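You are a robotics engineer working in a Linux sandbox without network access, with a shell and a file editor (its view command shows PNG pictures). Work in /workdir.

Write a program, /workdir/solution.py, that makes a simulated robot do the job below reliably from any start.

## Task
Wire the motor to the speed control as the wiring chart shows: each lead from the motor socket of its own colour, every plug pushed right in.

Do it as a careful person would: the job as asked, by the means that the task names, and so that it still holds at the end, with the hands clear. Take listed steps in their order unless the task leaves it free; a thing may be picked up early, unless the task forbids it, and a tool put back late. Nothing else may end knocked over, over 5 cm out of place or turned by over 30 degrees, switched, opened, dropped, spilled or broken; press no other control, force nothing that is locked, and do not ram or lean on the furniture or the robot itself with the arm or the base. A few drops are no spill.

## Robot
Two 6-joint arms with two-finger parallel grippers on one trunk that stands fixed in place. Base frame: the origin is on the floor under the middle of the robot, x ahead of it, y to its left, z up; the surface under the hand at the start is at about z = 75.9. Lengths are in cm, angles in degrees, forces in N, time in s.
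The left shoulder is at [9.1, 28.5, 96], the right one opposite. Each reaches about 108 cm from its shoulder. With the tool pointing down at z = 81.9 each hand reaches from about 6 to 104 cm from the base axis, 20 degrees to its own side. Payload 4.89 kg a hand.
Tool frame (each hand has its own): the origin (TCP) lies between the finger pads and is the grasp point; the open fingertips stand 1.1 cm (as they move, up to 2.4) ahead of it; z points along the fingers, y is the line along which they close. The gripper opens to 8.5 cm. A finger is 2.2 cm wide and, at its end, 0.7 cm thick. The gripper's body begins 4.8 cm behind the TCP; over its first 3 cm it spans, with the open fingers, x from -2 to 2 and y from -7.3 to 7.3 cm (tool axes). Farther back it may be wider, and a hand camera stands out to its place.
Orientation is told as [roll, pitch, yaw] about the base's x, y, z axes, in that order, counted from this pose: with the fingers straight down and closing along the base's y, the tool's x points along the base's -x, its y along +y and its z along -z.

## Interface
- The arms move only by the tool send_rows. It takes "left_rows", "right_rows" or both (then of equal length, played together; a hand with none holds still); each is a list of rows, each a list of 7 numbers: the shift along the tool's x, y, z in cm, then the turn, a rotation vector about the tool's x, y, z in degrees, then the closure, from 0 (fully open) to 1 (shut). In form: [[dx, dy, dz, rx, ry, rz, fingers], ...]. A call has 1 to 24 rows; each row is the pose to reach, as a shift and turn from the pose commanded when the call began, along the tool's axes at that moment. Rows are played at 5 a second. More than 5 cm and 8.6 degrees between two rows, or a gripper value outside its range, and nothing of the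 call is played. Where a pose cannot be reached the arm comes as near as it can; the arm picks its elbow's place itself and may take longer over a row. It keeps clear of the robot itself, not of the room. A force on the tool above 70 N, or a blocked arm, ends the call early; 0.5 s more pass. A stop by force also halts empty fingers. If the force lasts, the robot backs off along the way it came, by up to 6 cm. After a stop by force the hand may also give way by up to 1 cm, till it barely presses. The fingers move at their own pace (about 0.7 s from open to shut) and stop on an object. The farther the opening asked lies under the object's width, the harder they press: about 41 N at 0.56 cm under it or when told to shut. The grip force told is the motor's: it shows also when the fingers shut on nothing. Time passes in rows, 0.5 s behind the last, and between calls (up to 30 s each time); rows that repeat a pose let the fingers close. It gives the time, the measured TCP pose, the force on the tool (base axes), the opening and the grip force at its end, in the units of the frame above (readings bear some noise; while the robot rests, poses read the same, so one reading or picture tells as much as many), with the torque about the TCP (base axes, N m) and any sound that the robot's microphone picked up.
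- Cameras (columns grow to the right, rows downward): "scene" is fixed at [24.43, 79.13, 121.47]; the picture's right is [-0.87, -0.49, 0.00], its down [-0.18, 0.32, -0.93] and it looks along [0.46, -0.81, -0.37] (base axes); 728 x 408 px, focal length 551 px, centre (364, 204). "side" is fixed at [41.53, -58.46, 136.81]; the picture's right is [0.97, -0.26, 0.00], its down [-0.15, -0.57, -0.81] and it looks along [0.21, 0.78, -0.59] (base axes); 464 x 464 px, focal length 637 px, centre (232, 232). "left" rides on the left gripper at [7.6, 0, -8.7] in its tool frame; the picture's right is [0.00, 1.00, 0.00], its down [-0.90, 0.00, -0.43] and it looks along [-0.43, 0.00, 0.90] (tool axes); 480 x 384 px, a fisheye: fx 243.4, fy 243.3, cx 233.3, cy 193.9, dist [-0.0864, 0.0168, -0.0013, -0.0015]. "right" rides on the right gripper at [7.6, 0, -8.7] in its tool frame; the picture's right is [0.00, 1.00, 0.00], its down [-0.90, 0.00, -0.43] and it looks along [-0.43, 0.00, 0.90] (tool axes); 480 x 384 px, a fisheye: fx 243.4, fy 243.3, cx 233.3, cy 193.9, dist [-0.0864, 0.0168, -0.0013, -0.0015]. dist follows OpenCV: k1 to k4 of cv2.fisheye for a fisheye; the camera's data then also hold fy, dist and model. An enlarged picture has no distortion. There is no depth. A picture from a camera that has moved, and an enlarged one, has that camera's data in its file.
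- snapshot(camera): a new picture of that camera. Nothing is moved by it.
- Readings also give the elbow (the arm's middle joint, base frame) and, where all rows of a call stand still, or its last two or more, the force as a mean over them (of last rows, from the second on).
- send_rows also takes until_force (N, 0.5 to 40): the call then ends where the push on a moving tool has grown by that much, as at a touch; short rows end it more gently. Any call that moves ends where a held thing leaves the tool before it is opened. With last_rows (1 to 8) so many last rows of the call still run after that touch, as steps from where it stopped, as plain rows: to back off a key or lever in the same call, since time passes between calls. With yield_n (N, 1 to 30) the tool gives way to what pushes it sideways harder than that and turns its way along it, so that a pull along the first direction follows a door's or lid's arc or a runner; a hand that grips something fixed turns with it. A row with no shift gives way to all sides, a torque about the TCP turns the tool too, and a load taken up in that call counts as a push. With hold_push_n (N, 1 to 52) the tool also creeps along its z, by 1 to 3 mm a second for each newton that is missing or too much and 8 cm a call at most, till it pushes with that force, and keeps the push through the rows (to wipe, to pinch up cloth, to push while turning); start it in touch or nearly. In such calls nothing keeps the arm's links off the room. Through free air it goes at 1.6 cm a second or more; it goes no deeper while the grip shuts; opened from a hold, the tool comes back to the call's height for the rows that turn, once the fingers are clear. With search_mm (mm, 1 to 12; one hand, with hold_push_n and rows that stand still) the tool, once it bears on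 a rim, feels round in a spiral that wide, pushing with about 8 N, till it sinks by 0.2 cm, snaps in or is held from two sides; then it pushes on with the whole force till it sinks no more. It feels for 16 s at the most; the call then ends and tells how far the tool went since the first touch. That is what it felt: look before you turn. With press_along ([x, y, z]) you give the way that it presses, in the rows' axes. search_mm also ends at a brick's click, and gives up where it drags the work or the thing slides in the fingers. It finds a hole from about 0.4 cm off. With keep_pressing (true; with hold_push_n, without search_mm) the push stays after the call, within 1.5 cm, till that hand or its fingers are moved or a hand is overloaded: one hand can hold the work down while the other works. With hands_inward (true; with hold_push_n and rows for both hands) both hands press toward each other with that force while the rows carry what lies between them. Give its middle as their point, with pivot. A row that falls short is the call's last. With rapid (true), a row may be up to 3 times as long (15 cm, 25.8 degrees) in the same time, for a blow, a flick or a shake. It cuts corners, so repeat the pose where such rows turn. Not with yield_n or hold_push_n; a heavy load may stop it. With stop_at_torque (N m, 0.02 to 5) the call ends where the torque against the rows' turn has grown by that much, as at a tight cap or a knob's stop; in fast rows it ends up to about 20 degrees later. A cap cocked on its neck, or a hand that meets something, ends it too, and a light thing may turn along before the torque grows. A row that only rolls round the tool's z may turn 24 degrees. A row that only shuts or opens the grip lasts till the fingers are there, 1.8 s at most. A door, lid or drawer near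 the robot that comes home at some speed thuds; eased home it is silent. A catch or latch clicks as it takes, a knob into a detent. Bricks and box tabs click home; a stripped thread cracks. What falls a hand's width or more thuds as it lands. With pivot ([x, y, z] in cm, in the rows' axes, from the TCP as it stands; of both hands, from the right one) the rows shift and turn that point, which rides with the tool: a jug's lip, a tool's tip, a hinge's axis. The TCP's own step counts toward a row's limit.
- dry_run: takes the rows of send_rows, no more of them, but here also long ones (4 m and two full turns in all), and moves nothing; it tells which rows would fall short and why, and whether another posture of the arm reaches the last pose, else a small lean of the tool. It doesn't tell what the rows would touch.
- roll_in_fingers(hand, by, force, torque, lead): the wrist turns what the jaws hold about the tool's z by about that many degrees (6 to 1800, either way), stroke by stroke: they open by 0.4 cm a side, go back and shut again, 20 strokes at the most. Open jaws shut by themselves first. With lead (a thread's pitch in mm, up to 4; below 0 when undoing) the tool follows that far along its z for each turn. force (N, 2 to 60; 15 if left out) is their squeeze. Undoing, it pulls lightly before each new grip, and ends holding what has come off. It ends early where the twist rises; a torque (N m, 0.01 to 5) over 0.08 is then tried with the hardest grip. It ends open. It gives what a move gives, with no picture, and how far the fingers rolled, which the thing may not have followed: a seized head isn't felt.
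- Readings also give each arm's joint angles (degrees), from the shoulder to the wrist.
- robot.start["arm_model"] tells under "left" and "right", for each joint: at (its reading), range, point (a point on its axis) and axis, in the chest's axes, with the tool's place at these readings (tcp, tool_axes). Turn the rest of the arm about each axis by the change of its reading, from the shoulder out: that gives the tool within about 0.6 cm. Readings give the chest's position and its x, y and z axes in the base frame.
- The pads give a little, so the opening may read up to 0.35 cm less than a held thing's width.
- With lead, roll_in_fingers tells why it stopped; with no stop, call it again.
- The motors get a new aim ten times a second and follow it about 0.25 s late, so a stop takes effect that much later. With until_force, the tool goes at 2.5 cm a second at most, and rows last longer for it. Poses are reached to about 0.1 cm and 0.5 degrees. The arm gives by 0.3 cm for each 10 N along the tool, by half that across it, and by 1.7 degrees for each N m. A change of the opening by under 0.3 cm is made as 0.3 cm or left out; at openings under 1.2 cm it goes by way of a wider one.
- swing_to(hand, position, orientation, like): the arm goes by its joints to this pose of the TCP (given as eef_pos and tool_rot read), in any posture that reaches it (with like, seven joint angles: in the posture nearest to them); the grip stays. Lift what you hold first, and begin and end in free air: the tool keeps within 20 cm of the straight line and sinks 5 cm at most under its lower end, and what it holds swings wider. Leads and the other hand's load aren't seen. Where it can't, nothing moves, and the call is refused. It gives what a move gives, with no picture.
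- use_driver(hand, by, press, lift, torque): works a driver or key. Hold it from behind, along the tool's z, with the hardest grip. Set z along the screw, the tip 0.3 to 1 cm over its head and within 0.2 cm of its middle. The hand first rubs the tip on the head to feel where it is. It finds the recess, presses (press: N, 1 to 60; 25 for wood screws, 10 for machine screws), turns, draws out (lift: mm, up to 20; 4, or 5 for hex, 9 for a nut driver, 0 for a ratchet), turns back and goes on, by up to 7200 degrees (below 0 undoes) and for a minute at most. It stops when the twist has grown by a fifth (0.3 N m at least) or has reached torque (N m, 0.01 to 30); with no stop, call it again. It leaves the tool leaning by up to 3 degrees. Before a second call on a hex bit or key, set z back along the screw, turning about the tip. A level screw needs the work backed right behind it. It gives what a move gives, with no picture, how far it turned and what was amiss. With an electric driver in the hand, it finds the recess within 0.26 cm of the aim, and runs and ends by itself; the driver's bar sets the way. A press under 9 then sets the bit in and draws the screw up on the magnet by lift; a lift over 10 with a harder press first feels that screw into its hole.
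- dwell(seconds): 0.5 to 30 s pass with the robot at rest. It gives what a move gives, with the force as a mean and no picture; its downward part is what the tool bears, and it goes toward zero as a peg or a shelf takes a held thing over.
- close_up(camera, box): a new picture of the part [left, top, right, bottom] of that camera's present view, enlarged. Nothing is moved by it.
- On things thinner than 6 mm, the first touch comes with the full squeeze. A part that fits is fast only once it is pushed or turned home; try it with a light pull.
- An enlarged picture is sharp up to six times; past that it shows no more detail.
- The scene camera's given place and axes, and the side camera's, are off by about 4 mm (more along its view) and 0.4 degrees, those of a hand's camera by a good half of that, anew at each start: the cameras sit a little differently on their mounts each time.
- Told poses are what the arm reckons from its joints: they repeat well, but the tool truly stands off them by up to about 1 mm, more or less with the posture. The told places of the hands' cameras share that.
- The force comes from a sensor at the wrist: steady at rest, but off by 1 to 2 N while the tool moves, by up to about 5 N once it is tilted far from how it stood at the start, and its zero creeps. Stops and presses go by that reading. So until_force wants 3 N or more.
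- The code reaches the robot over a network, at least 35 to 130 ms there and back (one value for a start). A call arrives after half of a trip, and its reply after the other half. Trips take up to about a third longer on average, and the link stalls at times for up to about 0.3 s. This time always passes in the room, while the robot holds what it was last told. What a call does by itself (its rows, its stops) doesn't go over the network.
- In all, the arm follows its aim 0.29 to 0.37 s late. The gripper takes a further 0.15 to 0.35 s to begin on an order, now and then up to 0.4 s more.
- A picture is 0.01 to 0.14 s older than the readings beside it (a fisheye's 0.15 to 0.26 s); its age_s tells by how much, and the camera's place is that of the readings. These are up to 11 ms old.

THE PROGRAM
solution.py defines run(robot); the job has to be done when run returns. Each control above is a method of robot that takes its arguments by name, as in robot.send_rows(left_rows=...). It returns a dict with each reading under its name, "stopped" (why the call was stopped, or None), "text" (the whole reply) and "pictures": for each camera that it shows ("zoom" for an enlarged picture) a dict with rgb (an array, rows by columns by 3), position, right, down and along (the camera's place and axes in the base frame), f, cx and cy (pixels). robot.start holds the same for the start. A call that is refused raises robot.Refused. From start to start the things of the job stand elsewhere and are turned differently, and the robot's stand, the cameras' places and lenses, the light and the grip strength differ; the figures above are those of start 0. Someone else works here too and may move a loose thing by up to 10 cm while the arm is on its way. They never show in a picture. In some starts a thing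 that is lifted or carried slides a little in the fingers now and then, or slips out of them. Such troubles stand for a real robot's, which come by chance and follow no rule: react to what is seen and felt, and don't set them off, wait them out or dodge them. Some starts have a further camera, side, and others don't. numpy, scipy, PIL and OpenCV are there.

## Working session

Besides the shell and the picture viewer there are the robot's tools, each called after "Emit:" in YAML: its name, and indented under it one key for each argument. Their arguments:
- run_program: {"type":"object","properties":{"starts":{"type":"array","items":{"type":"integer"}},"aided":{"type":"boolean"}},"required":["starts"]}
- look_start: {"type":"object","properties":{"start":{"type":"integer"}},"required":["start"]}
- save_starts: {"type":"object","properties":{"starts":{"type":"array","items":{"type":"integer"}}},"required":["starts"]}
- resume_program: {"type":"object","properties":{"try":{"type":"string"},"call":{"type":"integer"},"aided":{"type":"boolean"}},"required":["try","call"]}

Start 0 reads:
t: 0.0
left_eef_pos: [54.86, 39.36, 104.91]
left_tool_rot: [0.0, 0.0, 0.0]
left_wrist_force: [0.0, 0.0, 0.0]
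left_moment: [0.0, 0.0, 0.0]
left_grip_width: 8.53
left_grasp_force: 0.0
left_joint angles: [-12.8, -1.4, 0.0, 105.2, 103.8, 90.0, -12.8]
left_elbow: [5.2, 41.1, 138.51]
right_eef_pos: [65.28, -21.25, 108.0]
right_tool_rot: [0.0, 0.0, 0.0]
right_wrist_force: [0.0, 0.0, 0.0]
right_moment: [0.0, 0.0, 0.0]
right_grip_width: 8.53
right_grasp_force: 0.1
right_joint angles: [7.0, 17.0, 0.0, 79.6, 96.6, 90.0, 7.0]
right_elbow: [18.22, -39.8, 136.58]
chest position: [0.01, -0.0, 95.98]
chest axes: [[1.0, -0.0002, 0.0], [0.0002, 1.0, 0.0], [0.0, 0.0, 1.0]]
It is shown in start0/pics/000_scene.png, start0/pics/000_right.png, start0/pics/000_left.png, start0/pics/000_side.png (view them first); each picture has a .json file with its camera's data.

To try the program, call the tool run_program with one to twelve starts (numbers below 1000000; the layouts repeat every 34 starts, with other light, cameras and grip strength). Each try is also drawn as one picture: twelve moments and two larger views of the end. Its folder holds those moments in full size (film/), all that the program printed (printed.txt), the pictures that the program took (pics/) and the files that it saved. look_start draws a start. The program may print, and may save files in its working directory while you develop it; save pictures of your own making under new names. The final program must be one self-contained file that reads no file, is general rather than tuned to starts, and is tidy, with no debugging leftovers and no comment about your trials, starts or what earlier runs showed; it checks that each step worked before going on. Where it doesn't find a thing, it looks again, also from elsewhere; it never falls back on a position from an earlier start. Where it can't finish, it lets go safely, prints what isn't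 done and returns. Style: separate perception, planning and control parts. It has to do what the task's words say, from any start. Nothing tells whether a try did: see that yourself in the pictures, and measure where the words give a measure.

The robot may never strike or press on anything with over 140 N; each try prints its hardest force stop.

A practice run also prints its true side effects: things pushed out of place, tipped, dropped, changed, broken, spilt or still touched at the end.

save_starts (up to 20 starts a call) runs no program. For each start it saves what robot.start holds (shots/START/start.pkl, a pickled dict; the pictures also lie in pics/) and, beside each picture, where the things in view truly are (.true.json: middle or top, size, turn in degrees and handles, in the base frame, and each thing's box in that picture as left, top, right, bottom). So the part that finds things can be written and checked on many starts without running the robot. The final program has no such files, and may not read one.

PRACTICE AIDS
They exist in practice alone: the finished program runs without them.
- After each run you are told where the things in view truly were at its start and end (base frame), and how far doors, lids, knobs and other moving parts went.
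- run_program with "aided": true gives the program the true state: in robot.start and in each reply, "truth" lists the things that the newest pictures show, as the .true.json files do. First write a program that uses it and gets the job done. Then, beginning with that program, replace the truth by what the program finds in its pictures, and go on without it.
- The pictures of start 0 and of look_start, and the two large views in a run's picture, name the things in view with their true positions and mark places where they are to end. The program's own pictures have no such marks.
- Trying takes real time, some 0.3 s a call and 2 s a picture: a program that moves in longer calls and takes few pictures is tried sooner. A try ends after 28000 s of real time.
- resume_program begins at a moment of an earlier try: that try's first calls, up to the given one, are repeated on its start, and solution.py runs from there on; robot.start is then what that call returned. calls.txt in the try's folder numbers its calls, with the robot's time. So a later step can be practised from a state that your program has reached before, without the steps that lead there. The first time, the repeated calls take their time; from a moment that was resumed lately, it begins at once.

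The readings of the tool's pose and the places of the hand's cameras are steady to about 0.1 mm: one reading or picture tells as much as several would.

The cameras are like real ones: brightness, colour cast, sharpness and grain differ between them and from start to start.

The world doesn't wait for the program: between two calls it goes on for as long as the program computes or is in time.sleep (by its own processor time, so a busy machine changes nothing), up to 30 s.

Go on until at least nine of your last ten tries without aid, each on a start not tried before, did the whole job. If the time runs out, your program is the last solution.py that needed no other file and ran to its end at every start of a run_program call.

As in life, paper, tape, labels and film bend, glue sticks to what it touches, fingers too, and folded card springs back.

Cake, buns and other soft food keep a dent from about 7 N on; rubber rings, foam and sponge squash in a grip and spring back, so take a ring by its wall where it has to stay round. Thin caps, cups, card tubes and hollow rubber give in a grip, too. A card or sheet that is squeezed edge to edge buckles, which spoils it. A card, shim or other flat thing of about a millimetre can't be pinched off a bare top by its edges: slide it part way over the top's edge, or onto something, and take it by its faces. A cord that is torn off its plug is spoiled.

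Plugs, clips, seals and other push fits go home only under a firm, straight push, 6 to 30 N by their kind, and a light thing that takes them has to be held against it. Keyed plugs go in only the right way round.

```bash
cd /workdir; ls -laR . | head -50; nproc; free -g; python3 -V; pip list 2>/dev/null
```

```text
.:
total 16
drwxr-xr-x  4 agent agent 4096 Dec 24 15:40 .
drwxr-xr-x 22 root  root  4096 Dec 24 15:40 ..
drwxr-xr-x  2 agent agent 4096 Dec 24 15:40 pics
drwxr-xr-x  3 agent agent 4096 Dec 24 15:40 start0

./pics:
total 8
drwxr-xr-x 2 agent agent 4096 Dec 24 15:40 .
drwxr-xr-x 4 agent agent 4096 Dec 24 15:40 ..

./start0:
total 12
drwxr-xr-x 3 agent agent 4096 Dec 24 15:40 .
drwxr-xr-x 4 agent agent 4096 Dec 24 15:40 ..
drwxr-xr-x 2 agent agent 4096 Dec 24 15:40 pics

./start0/pics:
total 1332
drwxr-xr-x 2 agent agent   4096 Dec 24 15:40 .
drwxr-xr-x 3 agent agent   4096 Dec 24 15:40 ..
-rw-r--r-- 1 agent agent    271 Jan  1  1970 000_left.json
-rw-r--r-- 1 agent agent 263404 Jan  1  1970 000_left.png
-rw-r--r-- 1 agent agent    272 Jan  1  1970 000_right.json
-rw-r--r-- 1 agent agent 269343 Jan  1  1970 000_right.png
-rw-r--r-- 1 agent agent    194 Jan  1  1970 000_scene.json
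-rw-r--r-- 1 agent agent 439280 Jan  1  1970 000_scene.png
-rw-r--r-- 1 agent agent    193 Jan  1  1970 000_side.json
-rw-r--r-- 1 agent agent 357436 Jan  1  1970 000_side.png
2
               total        used        free      shared  buff/cache   available
Mem:               3           0           3           0           0           3
Swap:              0           0           0
Python 3.13.15
```

View /workdir/start0/pics/000_scene.png

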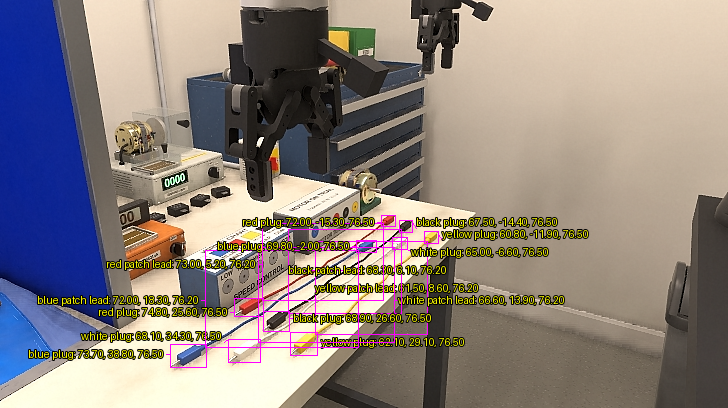

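View /workdir/start0/pics/000_right.png

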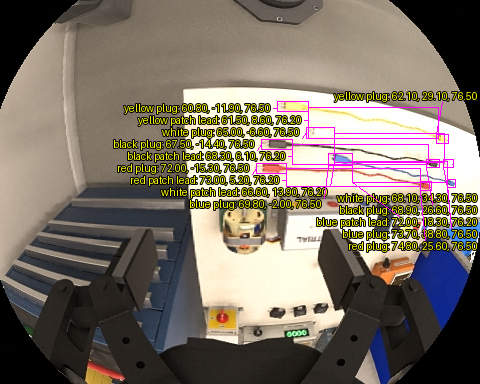

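View /workdir/start0/pics/000_left.png

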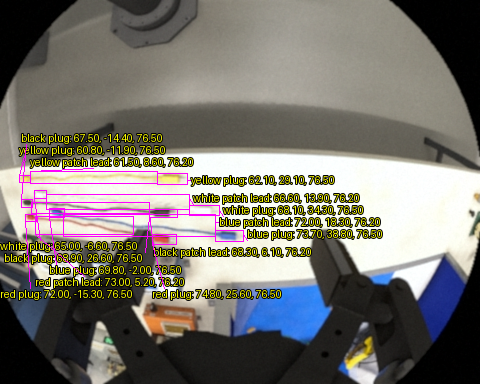

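View /workdir/start0/pics/000_side.png

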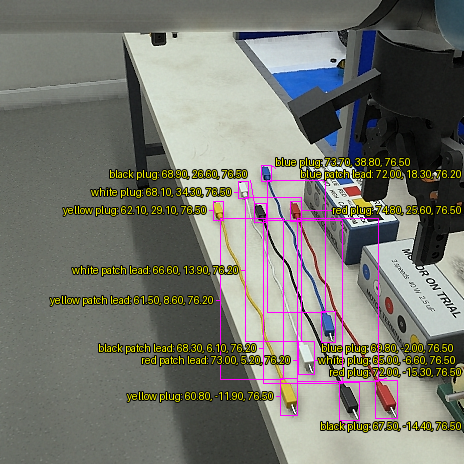

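Emit:
save_starts:
  starts: [0,1,2,3,4,5,6,7,8,9,10,11,12,13,14,15,16]

```text
shots/0: start.pkl, pics/000_scene.true.json, pics/000_right.true.json, pics/000_left.true.json, pics/000_side.true.json
shots/1: start.pkl, pics/000_scene.true.json, pics/000_right.true.json, pics/000_left.true.json, pics/000_side.true.json
shots/2: start.pkl, pics/000_scene.true.json, pics/000_right.true.json, pics/000_left.true.json, pics/000_side.true.json
shots/3: start.pkl, pics/000_scene.true.json, pics/000_right.true.json, pics/000_left.true.json, pics/000_side.true.json
shots/4: start.pkl, pics/000_scene.true.json, pics/000_right.true.json, pics/000_left.true.json, pics/000_side.true.json
shots/5: start.pkl, pics/000_scene.true.json, pics/000_right.true.json, pics/000_left.true.json, pics/000_side.true.json
shots/6: start.pkl, pics/000_scene.true.json, pics/000_right.true.json, pics/000_left.true.json, pics/000_side.true.json
shots/7: start.pkl, pics/000_scene.true.json, pics/000_right.true.json, pics/000_left.true.json, pics/000_side.true.json
shots/8: start.pkl, pics/000_scene.true.json, pics/000_right.true.json, pics/000_left.true.json, pics/000_side.true.json
shots/9: start.pkl, pics/000_scene.true.json, pics/000_right.true.json, pics/000_left.true.json, pics/000_side.true.json
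shots/10: start.pkl, pics/000_scene.true.json, pics/000_right.true.json, pics/000_left.true.json, pics/000_side.true.json
shots/11: start.pkl, pics/000_scene.true.json, pics/000_right.true.json, pics/000_left.true.json, pics/000_side.true.json
shots/12: start.pkl, pics/000_scene.true.json, pics/000_right.true.json, pics/000_left.true.json, pics/000_side.true.json
shots/13: start.pkl, pics/000_scene.true.json, pics/000_right.true.json, pics/000_left.true.json, pics/000_side.true.json
shots/14: start.pkl, pics/000_scene.true.json, pics/000_right.true.json, pics/000_left.true.json, pics/000_side.true.json
shots/15: start.pkl, pics/000_scene.true.json, pics/000_right.true.json, pics/000_left.true.json, pics/000_side.true.json
shots/16: start.pkl, pics/000_scene.true.json, pics/000_right.true.json, pics/000_left.true.json, pics/000_side.true.json
```

```bash
cd /workdir; cat start0/pics/*.json; python3 -c "
import numpy, scipy, PIL, cv2
print(numpy.__version__, scipy.__version__, PIL.__version__, cv2.__version__)"; python3 -c "import matplotlib" ; python3 -c "import sklearn"; python3 -c "import torch"; which gcc g++ tesseract; fc-list | head; find / -name "*.ttf" 2>/dev/null | head
```

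```text
{"position": [47.33, 39.38, 113.62], "right": [-0.0008, 1.0, 0.0005], "down": [0.9028, 0.0004, 0.4299], "along": [0.4299, 0.0007, -0.9028], "f": 243.4, "cx": 233.3, "cy": 193.9, "fy": 243.3, "dist": [-0.0864, 0.0168, -0.0013, -0.0015], "model": "fisheye", "age_s": 0.211}{"position": [57.73, -21.25, 116.65], "right": [-0.0005, 1.0, 0.0004], "down": [0.9027, 0.0003, 0.4305], "along": [0.4305, 0.0006, -0.9027], "f": 243.4, "cx": 233.3, "cy": 193.9, "fy": 243.3, "dist": [-0.0864, 0.0168, -0.0013, -0.0015], "model": "fisheye", "age_s": 0.226}{"position": [24.43, 79.13, 121.47], "right": [-0.8706, -0.492, 0.0], "down": [-0.181, 0.3203, -0.9298], "along": [0.4575, -0.8095, -0.3679], "f": 550.6, "cx": 364.0, "cy": 204.0, "age_s": 0.09}{"position": [41.53, -58.46, 136.81], "right": [0.9667, -0.256, 0.0], "down": [-0.1502, -0.5669, -0.81], "along": [0.2074, 0.783, -0.5865], "f": 637.4, "cx": 232.0, "cy": 232.0, "age_s": 0.065}2.3.5 1.16.1 12.3.0 4.12.0
  File "<string>", line 1, in <module>
    import matplotlib
ModuleNotFoundError: No module named 'matplotlib'
Traceback (most recent call last):
  File "<string>", line 1, in <module>
    import sklearn
ModuleNotFoundError: No module named 'sklearn'
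Traceback (most recent call last):
  File "<string>", line 1, in <module>
    import torch
ModuleNotFoundError: No module named 'torch'
which: no gcc in (/usr/local/sbin:/usr/local/bin:/usr/sbin:/usr/bin:/sbin:/bin)
which: no g++ in (/usr/local/sbin:/usr/local/bin:/usr/sbin:/usr/bin:/sbin:/bin)
which: no tesseract in (/usr/local/sbin:/usr/local/bin:/usr/sbin:/usr/bin:/sbin:/bin)
bash: fc-list: command not found
```

Emit:
save_starts:
  starts: [17,18,19,20,21,22,23]

```text
shots/17: start.pkl, pics/000_scene.true.json, pics/000_right.true.json, pics/000_left.true.json, pics/000_side.true.json
shots/18: start.pkl, pics/000_scene.true.json, pics/000_right.true.json, pics/000_left.true.json, pics/000_side.true.json
shots/19: start.pkl, pics/000_scene.true.json, pics/000_right.true.json, pics/000_left.true.json, pics/000_side.true.json
shots/20: start.pkl, pics/000_scene.true.json, pics/000_right.true.json, pics/000_left.true.json, pics/000_side.true.json
shots/21: start.pkl, pics/000_scene.true.json, pics/000_right.true.json, pics/000_left.true.json, pics/000_side.true.json
shots/22: start.pkl, pics/000_scene.true.json, pics/000_right.true.json, pics/000_left.true.json, pics/000_side.true.json
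shots/23: start.pkl, pics/000_scene.true.json, pics/000_right.true.json, pics/000_left.true.json, pics/000_side.true.json
```

```bash
cd /workdir; ls shots/0 shots/0/pics; cat shots/0/pics/000_scene.true.json; python3 -c "
import pickle
s=pickle.load(open('shots/0/start.pkl','rb'))
for k,v in s.items():
    if k=='pictures':
        for c,p in v.items(): print(c,{a:(b.shape if hasattr(b,'shape') and b.size>9 else b) for a,b in p.items()})
    else: print(k,':',v)
"
```

```text
shots/0:
pics
start.pkl

shots/0/pics:
000_left.json
000_left.png
000_left.true.json
000_right.json
000_right.png
000_right.true.json
000_scene.json
000_scene.png
000_scene.true.json
000_side.json
000_side.png
000_side.true.json
{"time_s": 0.0, "things": [{"name": "yellow patch lead", "centre": [61.5, 8.6, 76.2], "corners": [[60.9, -9.4, 76.5], [62.1, 26.6, 76.5], [62.1, 26.6, 76.5], [60.9, -9.4, 76.5]], "top_z": 76.5, "box": [315, 241, 427, 334]}, {"name": "yellow plug", "centre": [62.1, 29.1, 76.5], "size": [1.3, 1.3, 5.4], "yaw": 67.0, "tilt": 90, "foot_top_z": [75.9, 77.2], "box": [290, 332, 317, 355]}, {"name": "yellow plug", "centre": [60.8, -11.9, 76.5], "size": [1.3, 1.3, 5.4], "yaw": -87.0, "tilt": 90, "foot_top_z": [75.9, 77.2], "box": [424, 231, 438, 243]}, {"name": "white patch lead", "centre": [66.6, 13.9, 76.2], "corners": [[67.9, 31.8, 76.5], [67.9, 31.8, 76.5], [65.2, -4.1, 76.5], [65.2, -4.1, 76.5]], "top_z": 76.5, "box": [258, 247, 394, 342]}, {"name": "white plug", "centre": [68.1, 34.3, 76.5], "size": [1.3, 1.3, 5.4], "yaw": 70.0, "tilt": 90, "foot_top_z": [75.9, 77.2], "box": [228, 339, 260, 362]}, {"name": "white plug", "centre": [65.0, -6.6, 76.5], "size": [1.3, 1.3, 5.4], "yaw": -98.0, "tilt": 90, "foot_top_z": [75.9, 77.2], "box": [392, 237, 407, 249]}, {"name": "black patch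 lead", "centre": [68.3, 6.1, 76.2], "corners": [[68.8, 24.1, 76.5], [68.8, 24.1, 76.5], [67.6, -11.9, 76.5], [67.6, -11.9, 76.5]], "top_z": 76.5, "box": [288, 229, 401, 313]}, {"name": "black plug", "centre": [68.9, 26.6, 76.5], "size": [1.3, 1.3, 5.4], "yaw": 77.0, "tilt": 90, "foot_top_z": [75.9, 77.2], "box": [263, 311, 289, 331]}, {"name": "black plug", "centre": [67.5, -14.4, 76.5], "size": [1.3, 1.3, 5.4], "yaw": -89.0, "tilt": 90, "foot_top_z": [75.9, 77.2], "box": [399, 220, 412, 232]}, {"name": "blue patch lead", "centre": [72.0, 18.3, 76.2], "corners": [[73.4, 36.3, 76.5], [73.4, 36.3, 76.5], [70.2, 0.4, 76.5], [70.2, 0.4, 76.5]], "top_z": 76.5, "box": [205, 250, 358, 347]}, {"name": "blue plug", "centre": [73.7, 38.8, 76.5], "size": [1.3, 1.3, 5.4], "yaw": 130.0, "tilt": 90, "foot_top_z": [75.9, 77.2], "box": [170, 344, 206, 367]}, {"name": "blue plug", "centre": [69.8, -2.0, 76.5], "size": [1.3, 1.3, 5.4], "yaw": -123.0, "tilt": 90, "foot_top_z": [75.9, 77.2], "box": [356, 240, 376, 252]}, {"name": "red patch lead", "centre": [73.0, 5.2, 76.2], "corners": [[74.5, 23.2, 76.5], [74.5, 23.2, 76.5], [72.1, -12.8, 76.5], [72.1, -12.8, 76.5]], "top_z": 76.5, "box": [262, 223, 383, 300]}, {"name": "red plug", "centre": [74.8, 25.6, 76.5], "size": [1.3, 1.3, 5.4], "yaw": 102.0, "tilt": 90, "foot_top_z": [75.9, 77.2], "box": [234, 298, 263, 316]}, {"name": "red plug", "centre": [72.0, -15.3, 76.5], "size": [1.3, 1.3, 5.4], "yaw": -102.0, "tilt": 90, "foot_top_z": [75.9, 77.2], "box": [381, 215, 395, 226]}]}stopped : None
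text : t: 0.0
left_eef_pos: [54.86, 39.36, 104.91]
left_tool_rot: [0.0, 0.0, 0.0]
left_wrist_force: [0.0, 0.0, 0.0]
left_moment: [0.0, 0.0, 0.0]
left_grip_width: 8.53
left_grasp_force: 0.0
left_joint angles: [-12.8, -1.4, 0.0, 105.2, 103.8, 90.0, -12.8]
left_elbow: [5.2, 41.1, 138.51]
right_eef_pos: [65.28, -21.25, 108.0]
right_tool_rot: [0.0, 0.0, 0.0]
right_wrist_force: [0.0, 0.0, 0.0]
right_moment: [0.0, 0.0, 0.0]
right_grip_width: 8.53
right_grasp_force: 0.1
right_joint angles: [7.0, 17.0, 0.0, 79.6, 96.6, 90.0, 7.0]
right_elbow: [18.22, -39.8, 136.58]
chest position: [0.01, -0.0, 95.98]
chest axes: [[1.0, -0.0002, 0.0], [0.0002, 1.0, 0.0], [0.0, 0.0, 1.0]]
t : 0.0
left_eef_pos : [54.86, 39.36, 104.91]
left_tool_rot : [0.0, 0.0, 0.0]
left_wrist_force : [0.0, 0.0, 0.0]
left_moment : [0.0, 0.0, 0.0]
left_grip_width : 8.53
left_grasp_force : 0.0
left_joint angles : [-12.8, -1.4, 0.0, 105.2, 103.8, 90.0, -12.8]
left_elbow : [5.2, 41.1, 138.51]
right_eef_pos : [65.28, -21.25, 108.0]
right_tool_rot : [0.0, 0.0, 0.0]
right_wrist_force : [0.0, 0.0, 0.0]
right_moment : [0.0, 0.0, 0.0]
right_grip_width : 8.53
right_grasp_force : 0.1
right_joint angles : [7.0, 17.0, 0.0, 79.6, 96.6, 90.0, 7.0]
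right_elbow : [18.22, -39.8, 136.58]
chest position : [0.01, -0.0, 95.98]
chest axes : [[1.0, -0.0002, 0.0], [0.0002, 1.0, 0.0], [0.0, 0.0, 1.0]]
scene {'position': array([ 24.43,  79.13, 121.47]), 'right': array([-0.8706, -0.492 ,  0.    ]), 'down': array([-0.181 ,  0.3203, -0.9298]), 'along': array([ 0.4575, -0.8095, -0.3679]), 'f': 550.6, 'cx': 364.0, 'cy': 204.0, 'age_s': 0.09, 'rgb': (408, 728, 3)}
right {'position': array([ 57.73, -21.25, 116.65]), 'right': array([-5.e-04,  1.e+00,  4.e-04]), 'down': array([9.027e-01, 3.000e-04, 4.305e-01]), 'along': array([ 4.305e-01,  6.000e-04, -9.027e-01]), 'f': 243.4, 'cx': 233.3, 'cy': 193.9, 'fy': 243.3, 'dist': array([-0.0864,  0.0168, -0.0013, -0.0015]), 'model': 'fisheye', 'age_s': 0.226, 'rgb': (384, 480, 3)}
left {'position': array([ 47.33,  39.38, 113.62]), 'right': array([-8.e-04,  1.e+00,  5.e-04]), 'down': array([9.028e-01, 4.000e-04, 4.299e-01]), 'along': array([ 4.299e-01,  7.000e-04, -9.028e-01]), 'f': 243.4, 'cx': 233.3, 'cy': 193.9, 'fy': 243.3, 'dist': array([-0.0864,  0.0168, -0.0013, -0.0015]), 'model': 'fisheye', 'age_s': 0.211, 'rgb': (384, 480, 3)}
side {'position': array([ 41.53, -58.46, 136.81]), 'right': array([ 0.9667, -0.256 ,  0.    ]), 'down': array([-0.1502, -0.5669, -0.81  ]), 'along': array([ 0.2074,  0.783 , -0.5865]), 'f': 637.4, 'cx': 232.0, 'cy': 232.0, 'age_s': 0.065, 'rgb': (464, 464, 3)}
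arm_model : {'left': {'at': [-12.82, -1.37, 0.0, 105.18, 103.8, 90.0, -12.84], 'range': [[-170.0, 170.0], [-95.0, 112.0], [0.0, 0.0], [2.0, 164.0], [-66.0, 273.0], [-170.0, 170.0], [-175.0, 175.0]], 'point': [[6.0, 42.0, 0.0], [9.06, 28.54, 0.0], [9.06, 28.54, 0.0], [5.17, 41.09, 42.49], [42.29, 49.54, 33.13], [45.1, 37.15, 33.13], [54.85, 39.37, 23.13]], 'axis': [[0.0, 0.0, -1.0], [-0.2218, 0.9751, 0.0], [0.0, 0.0, 0.0], [-0.2218, 0.9751, 0.0], [0.2218, -0.9751, 0.0], [0.9751, 0.2218, -0.0001], [0.0001, 0.0, 1.0]], 'slides': [False, False, False, False, False, False, False], 'tcp': [54.85, 39.37, 8.92], 'tool_axes': [[-1.0, 0.0004, 0.0001], [0.0004, 1.0, 0.0], [-0.0001, 0.0, -1.0]]}, 'right': {'at': [6.98, 16.98, 0.0, 79.55, 96.55, 90.01, 6.99], 'range': [[-170.0, 170.0], [-95.0, 112.0], [0.0, 0.0], [2.0, 164.0], [-66.0, 273.0], [-170.0, 170.0], [-175.0, 175.0]], 'point': [[6.0, -42.0, 0.0], [4.32, -28.3, 0.0], [4.32, -28.3, 0.0], [18.24, -39.8, 40.65], [56.89, -35.07, 36.19], [55.35, -22.46, 36.19], [65.28, -21.25, 26.19]], 'axis': [[0.0, 0.0, 1.0], [-0.1215, 0.9926, 0.0], [0.0, 0.0, 0.0], [-0.1215, 0.9926, 0.0], [0.1215, -0.9926, 0.0], [-0.9926, -0.1215, -0.0003], [0.0003, -0.0002, -1.0]], 'slides': [False, False, False, False, False, False, False], 'tcp': [65.28, -21.25, 11.98], 'tool_axes': [[-1.0, 0.0002, -0.0003], [0.0002, 1.0, -0.0002], [0.0003, -0.0002, -1.0]]}}
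```

```bash
mkdir -p /workdir/dev /workdir/v; cd /workdir; cat > dev/mont.py <<'E'
import pickle,sys,cv2,numpy as np
def load(i): return pickle.load(open(f'/workdir/shots/{i}/start.pkl','rb'))
def mont(ims,cols,path,labels=None):
    h=max(i.shape[0] for i in ims); w=max(i.shape[1] for i in ims)
    rows=(len(ims)+cols-1)//cols
    out=np.zeros((rows*h,cols*w,3),np.uint8)
    for k,im in enumerate(ims):
        if im.ndim==2: im=np.dstack([im]*3)
        r,c=divmod(k,cols); out[r*h:r*h+im.shape[0],c*w:c*w+im.shape[1]]=im
        if labels: cv2.putText(out,str(labels[k]),(c*w+5,r*h+20),0,0.6,(255,0,255),2)
    cv2.imwrite(path,out[...,::-1])
E
python3 -c "
import sys; sys.path.insert(0,'dev')
from mont import *
for i in range(24):
    s=load(i); print(i,{c:(p['rgb'].shape[:2],np.round(p['position']).tolist(),p['f'],p.get('model')) for c,p in s['pictures'].items()}, s['left_eef_pos'],s['right_eef_pos'],s['chest position'],s['left_tool_rot'],s['right_tool_rot'])
mont([load(i)['pictures']['scene']['rgb'] for i in range(0,6)],2,'v/a.png',list(range(0,6)))
s=load(0)
mont([cv2.resize(s['pictures']['side']['rgb'],None,fx=2,fy=2,interpolation=cv2.INTER_CUBIC),cv2.resize(s['pictures']['scene']['rgb'][150:408,150:460],None,fx=3.3,fy=3.3,interpolation=cv2.INTER_CUBIC)],2,'v/b.png')
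"
```

```text
0 {'scene': ((408, 728), [24.0, 79.0, 121.0], 550.6, None), 'right': ((384, 480), [58.0, -21.0, 117.0], 243.4, 'fisheye'), 'left': ((384, 480), [47.0, 39.0, 114.0], 243.4, 'fisheye'), 'side': ((464, 464), [42.0, -58.0, 137.0], 637.4, None)} [54.86, 39.36, 104.91] [65.28, -21.25, 108.0] [0.01, -0.0, 95.98] [0.0, 0.0, 0.0] [0.0, 0.0, 0.0]
1 {'scene': ((408, 728), [18.0, 68.0, 123.0], 560.5, None), 'right': ((384, 480), [50.0, -23.0, 112.0], 243.4, 'fisheye'), 'left': ((384, 480), [51.0, 33.0, 113.0], 243.4, 'fisheye'), 'side': ((464, 464), [96.0, 4.0, 172.0], 501.8, None)} [58.66, 32.71, 104.73] [57.54, -23.51, 103.35] [-0.01, -0.0, 96.02] [0.0, 0.1, 0.0] [0.0, 0.0, 0.0]
2 {'scene': ((408, 728), [31.0, 90.0, 114.0], 560.5, None), 'right': ((384, 480), [48.0, -10.0, 120.0], 243.4, 'fisheye'), 'left': ((384, 480), [56.0, 45.0, 115.0], 243.4, 'fisheye'), 'side': ((464, 464), [67.0, 22.0, 177.0], 465.6, None)} [63.93, 45.32, 106.37] [55.19, -9.98, 111.2] [-0.0, 0.01, 96.0] [0.0, 0.0, 0.0] [0.1, 0.1, 0.0]
3 {'scene': ((408, 728), [30.0, 86.0, 122.0], 560.5, None), 'right': ((384, 480), [46.0, -18.0, 112.0], 243.4, 'fisheye'), 'left': ((384, 480), [55.0, 44.0, 113.0], 243.4, 'fisheye'), 'side': ((464, 464), [86.0, 6.0, 174.0], 448.6, None)} [62.68, 43.68, 104.23] [53.1, -17.95, 103.71] [0.0, 0.0, 95.99] [0.0, 0.0, 0.0] [0.0, 0.0, 0.0]
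4 {'scene': ((408, 728), [61.0, 34.0, 122.0], 537.4, None), 'right': ((384, 480), [34.0, -43.0, 119.0], 243.4, 'fisheye'), 'left': ((384, 480), [31.0, -7.0, 118.0], 243.4, 'fisheye'), 'side': ((464, 464), [69.0, -42.0, 209.0], 637.4, None)} [38.11, -7.26, 108.85] [41.33, -42.9, 110.11] [0.01, 0.0, 96.0] [0.0, 0.0, 0.0] [0.0, -0.2, -0.1]
5 {'scene': ((408, 728), [31.0, 74.0, 121.0], 560.5, None), 'right': ((384, 480), [47.0, -29.0, 118.0], 243.4, 'fisheye'), 'left': ((384, 480), [51.0, 31.0, 121.0], 243.4, 'fisheye'), 'side': ((464, 464), [57.0, -8.0, 179.0], 600.3, None)} [58.74, 30.74, 112.3] [54.73, -29.19, 108.93] [-0.01, 0.0, 96.0] [0.0, 0.0, 0.0] [0.0, 0.0, 0.0]
6 {'scene': ((408, 728), [35.0, 66.0, 117.0], 536.6, None), 'right': ((384, 480), [46.0, -31.0, 113.0], 243.4, 'fisheye'), 'left': ((384, 480), [47.0, 13.0, 116.0], 243.4, 'fisheye'), 'side': ((464, 464), [77.0, 16.0, 171.0], 637.4, None)} [54.4, 13.49, 107.62] [53.11, -31.08, 104.05] [0.0, -0.01, 95.99] [-0.1, 0.0, 0.0] [0.0, 0.0, 0.0]
7 {'scene': ((408, 728), [21.0, 65.0, 115.0], 560.5, None), 'right': ((384, 480), [54.0, -25.0, 116.0], 243.4, 'fisheye'), 'left': ((384, 480), [52.0, 29.0, 114.0], 243.4, 'fisheye'), 'side': ((464, 464), [70.0, 10.0, 177.0], 559.1, None)} [59.53, 29.45, 105.74] [61.38, -25.19, 107.08] [0.01, 0.0, 96.0] [0.0, 0.0, 0.0] [0.0, 0.0, 0.0]
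8 {'scene': ((408, 728), [15.0, 52.0, 129.0], 560.5, None), 'right': ((384, 480), [44.0, -32.0, 116.0], 243.4, 'fisheye'), 'left': ((384, 480), [49.0, 23.0, 121.0], 243.4, 'fisheye'), 'side': ((464, 464), [58.0, -16.0, 179.0], 583.5, None)} [56.06, 22.93, 112.03] [51.42, -31.89, 107.25] [0.01, 0.01, 96.0] [0.0, 0.0, 0.0] [0.0, 0.0, 0.0]
9 {'scene': ((408, 728), [38.0, -42.0, 132.0], 560.5, None), 'right': ((384, 480), [40.0, 0.0, 121.0], 243.4, 'fisheye'), 'left': ((384, 480), [13.0, 91.0, 118.0], 243.4, 'fisheye'), 'side': ((464, 464), [62.0, 49.0, 187.0], 366.7, None)} [20.77, 91.42, 109.79] [47.41, 0.48, 112.73] [0.01, -0.01, 96.0] [0.0, 0.1, 0.0] [0.0, 0.0, 0.0]
10 {'scene': ((408, 728), [6.0, -62.0, 115.0], 560.5, None), 'right': ((384, 480), [43.0, -37.0, 113.0], 243.4, 'fisheye'), 'left': ((384, 480), [58.0, 23.0, 112.0], 243.4, 'fisheye'), 'side': ((464, 464), [93.0, -24.0, 172.0], 626.8, None)} [65.03, 22.88, 103.62] [50.24, -36.77, 103.9] [0.0, -0.01, 96.02] [-0.1, 0.0, 0.1] [0.0, 0.0, 0.0]
11 {'scene': ((408, 728), [28.0, 63.0, 124.0], 517.6, None), 'right': ((384, 480), [57.0, -26.0, 115.0], 243.4, 'fisheye'), 'left': ((384, 480), [55.0, 17.0, 114.0], 243.4, 'fisheye'), 'side': ((464, 464), [82.0, 14.0, 175.0], 582.2, None)} [62.46, 16.62, 104.95] [64.89, -26.36, 106.47] [0.01, 0.01, 96.0] [0.0, -0.1, -0.1] [0.0, 0.1, -0.1]
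12 {'scene': ((408, 728), [17.0, 67.0, 125.0], 560.5, None), 'right': ((384, 480), [59.0, -18.0, 112.0], 243.4, 'fisheye'), 'left': ((384, 480), [45.0, 20.0, 117.0], 243.4, 'fisheye'), 'side': ((464, 464), [82.0, 13.0, 175.0], 578.9, None)} [52.34, 20.1, 107.97] [67.0, -17.55, 103.52] [0.01, -0.0, 96.01] [0.0, 0.0, 0.0] [0.0, -0.1, -0.1]
13 {'scene': ((408, 728), [43.0, -85.0, 111.0], 560.5, None), 'right': ((384, 480), [57.0, -39.0, 114.0], 243.4, 'fisheye'), 'left': ((384, 480), [47.0, 11.0, 111.0], 243.4, 'fisheye'), 'side': ((464, 464), [52.0, 50.0, 149.0], 631.3, None)} [55.0, 10.91, 102.74] [64.71, -39.5, 105.55] [0.0, 0.0, 96.01] [0.0, 0.0, 0.0] [0.0, 0.0, 0.0]
14 {'scene': ((408, 728), [59.0, 77.0, 117.0], 495.3, None), 'right': ((384, 480), [44.0, -22.0, 116.0], 243.4, 'fisheye'), 'left': ((384, 480), [49.0, 24.0, 114.0], 243.4, 'fisheye'), 'side': ((464, 464), [98.0, -12.0, 173.0], 552.7, None)} [56.43, 24.3, 105.72] [51.75, -21.56, 107.45] [0.0, 0.01, 96.0] [-0.1, -0.1, -0.1] [0.0, 0.0, 0.0]
15 {'scene': ((408, 728), [35.0, 70.0, 118.0], 560.5, None), 'right': ((384, 480), [56.0, -23.0, 115.0], 243.4, 'fisheye'), 'left': ((384, 480), [57.0, 28.0, 120.0], 243.4, 'fisheye'), 'side': ((464, 464), [42.0, -6.0, 173.0], 529.3, None)} [64.19, 27.69, 111.01] [63.55, -23.28, 106.32] [0.01, 0.0, 96.01] [0.0, 0.0, 0.0] [0.0, 0.0, 0.0]
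16 {'scene': ((408, 728), [27.0, -69.0, 112.0], 560.5, None), 'right': ((384, 480), [54.0, -31.0, 119.0], 243.4, 'fisheye'), 'left': ((384, 480), [45.0, 18.0, 118.0], 243.4, 'fisheye'), 'side': ((464, 464), [54.0, 2.0, 178.0], 599.5, None)} [53.05, 18.1, 109.72] [61.88, -30.53, 110.48] [-0.02, 0.01, 96.0] [0.0, 0.0, 0.0] [0.1, 0.0, -0.1]
17 {'scene': ((408, 728), [13.0, 56.0, 113.0], 560.5, None), 'right': ((384, 480), [48.0, -23.0, 121.0], 243.4, 'fisheye'), 'left': ((384, 480), [56.0, 15.0, 114.0], 243.4, 'fisheye'), 'side': ((464, 464), [93.0, -29.0, 173.0], 521.5, None)} [63.45, 14.82, 105.55] [55.71, -23.1, 112.24] [-0.03, 0.02, 95.99] [0.0, -0.1, 0.0] [0.0, 0.0, 0.0]
18 {'scene': ((408, 728), [9.0, 60.0, 127.0], 560.5, None), 'right': ((384, 480), [43.0, -23.0, 119.0], 243.4, 'fisheye'), 'left': ((384, 480), [51.0, 29.0, 112.0], 243.4, 'fisheye'), 'side': ((464, 464), [75.0, 9.0, 180.0], 486.0, None)} [58.92, 28.97, 103.47] [51.07, -23.04, 109.93] [0.0, 0.02, 96.0] [0.0, 0.0, 0.0] [0.0, -0.1, 0.0]
19 {'scene': ((408, 728), [78.0, -31.0, 131.0], 470.2, None), 'right': ((384, 480), [40.0, 5.0, 121.0], 243.4, 'fisheye'), 'left': ((384, 480), [13.0, 91.0, 115.0], 243.4, 'fisheye'), 'side': ((464, 464), [45.0, 9.0, 182.0], 637.4, None)} [20.71, 91.52, 106.43] [47.09, 5.44, 112.71] [0.01, -0.0, 96.0] [0.1, 0.0, 0.1] [0.0, 0.0, 0.0]
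20 {'scene': ((408, 728), [27.0, 78.0, 124.0], 560.5, None), 'right': ((384, 480), [48.0, -10.0, 116.0], 243.4, 'fisheye'), 'left': ((384, 480), [52.0, 36.0, 120.0], 243.4, 'fisheye'), 'side': ((464, 464), [56.0, 19.0, 178.0], 630.8, None)} [59.88, 36.09, 111.56] [55.18, -9.79, 107.38] [-0.0, 0.01, 95.99] [0.0, 0.1, 0.0] [0.1, -0.1, 0.0]
21 {'scene': ((408, 728), [49.0, 68.0, 117.0], 520.5, None), 'right': ((384, 480), [55.0, -30.0, 116.0], 243.4, 'fisheye'), 'left': ((384, 480), [45.0, 19.0, 118.0], 243.4, 'fisheye'), 'side': ((464, 464), [94.0, -37.0, 206.0], 637.4, None)} [52.68, 18.99, 109.64] [62.79, -30.41, 107.34] [0.0, 0.0, 95.99] [0.0, 0.1, -0.1] [0.0, 0.0, 0.0]
22 {'scene': ((408, 728), [19.0, 52.0, 112.0], 554.3, None), 'right': ((384, 480), [53.0, -42.0, 114.0], 243.4, 'fisheye'), 'left': ((384, 480), [46.0, 15.0, 121.0], 243.4, 'fisheye'), 'side': ((464, 464), [68.0, -5.0, 176.0], 479.0, None)} [53.96, 15.14, 112.66] [60.35, -42.45, 105.21] [-0.01, 0.01, 96.0] [0.0, 0.0, 0.0] [0.0, 0.0, 0.0]
23 {'scene': ((408, 728), [28.0, 73.0, 120.0], 560.5, None), 'right': ((384, 480), [57.0, -19.0, 116.0], 243.4, 'fisheye'), 'left': ((384, 480), [60.0, 36.0, 114.0], 243.4, 'fisheye'), 'side': ((464, 464), [84.0, -6.0, 212.0], 637.4, None)} [68.08, 35.6, 105.29] [64.95, -18.84, 107.3] [0.01, 0.01, 96.0] [0.0, 0.0, 0.0] [0.0, 0.0, 0.0]
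```

View /workdir/v/a.png

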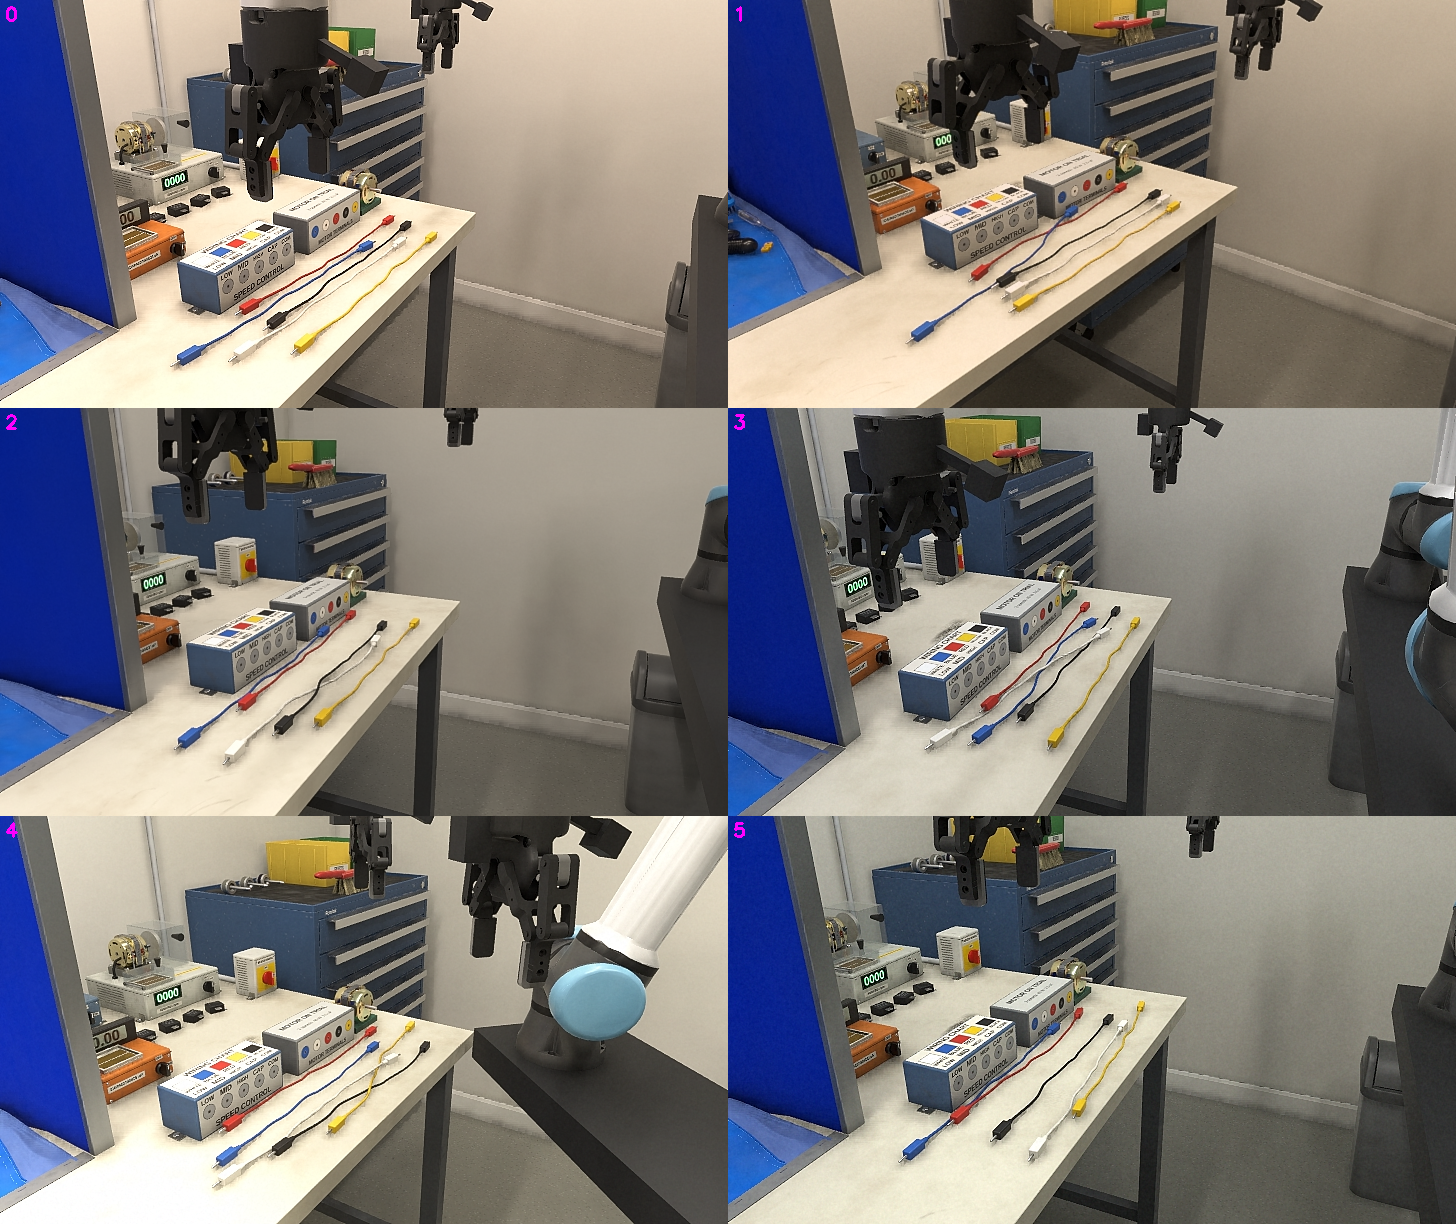

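View /workdir/v/b.png

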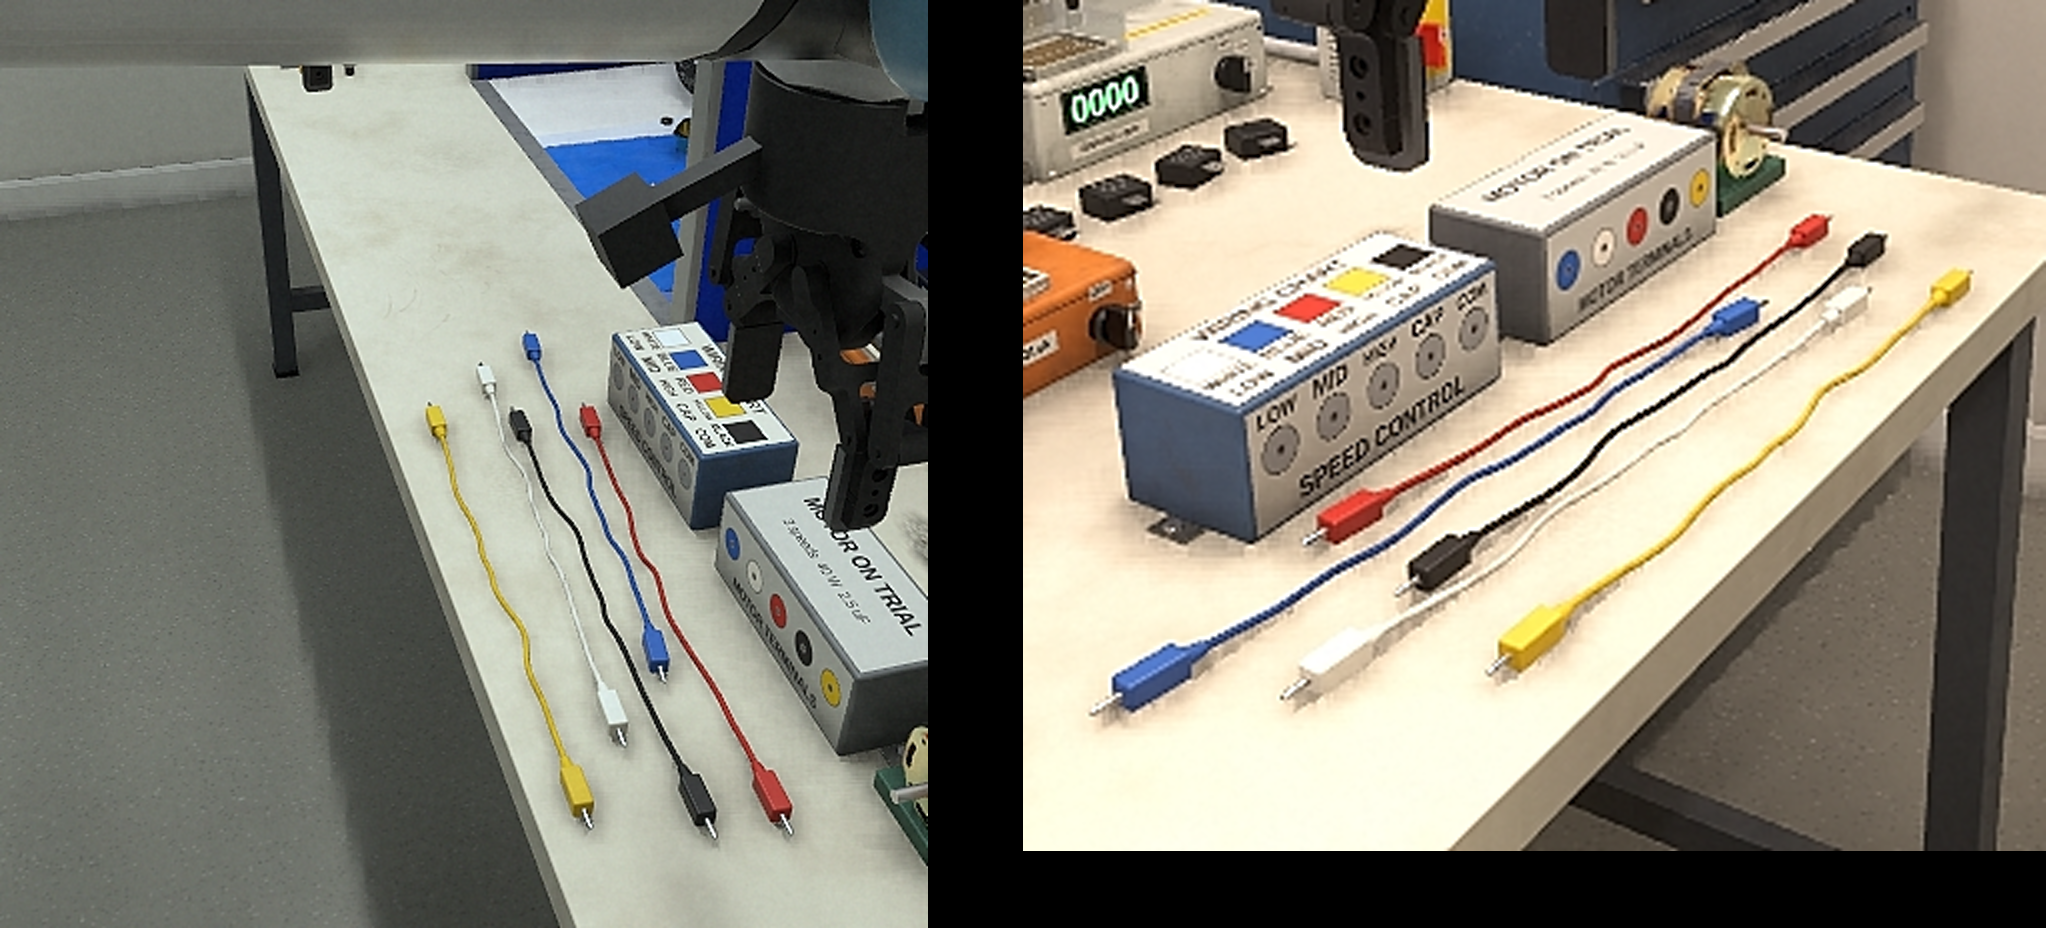

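```bash
cd /workdir; python3 -c "
import sys; sys.path.insert(0,'dev')
from mont import *
mont([load(i)['pictures']['scene']['rgb'] for i in range(6,15)],3,'v/a.png',list(range(6,15)))
mont([load(i)['pictures']['scene']['rgb'] for i in range(15,24)],3,'v/b.png',list(range(15,24)))
mont([load(i)['pictures']['side']['rgb'] for i in range(1,13)],4,'v/c.png',list(range(1,13)))
"
```

```text
(no output)
```

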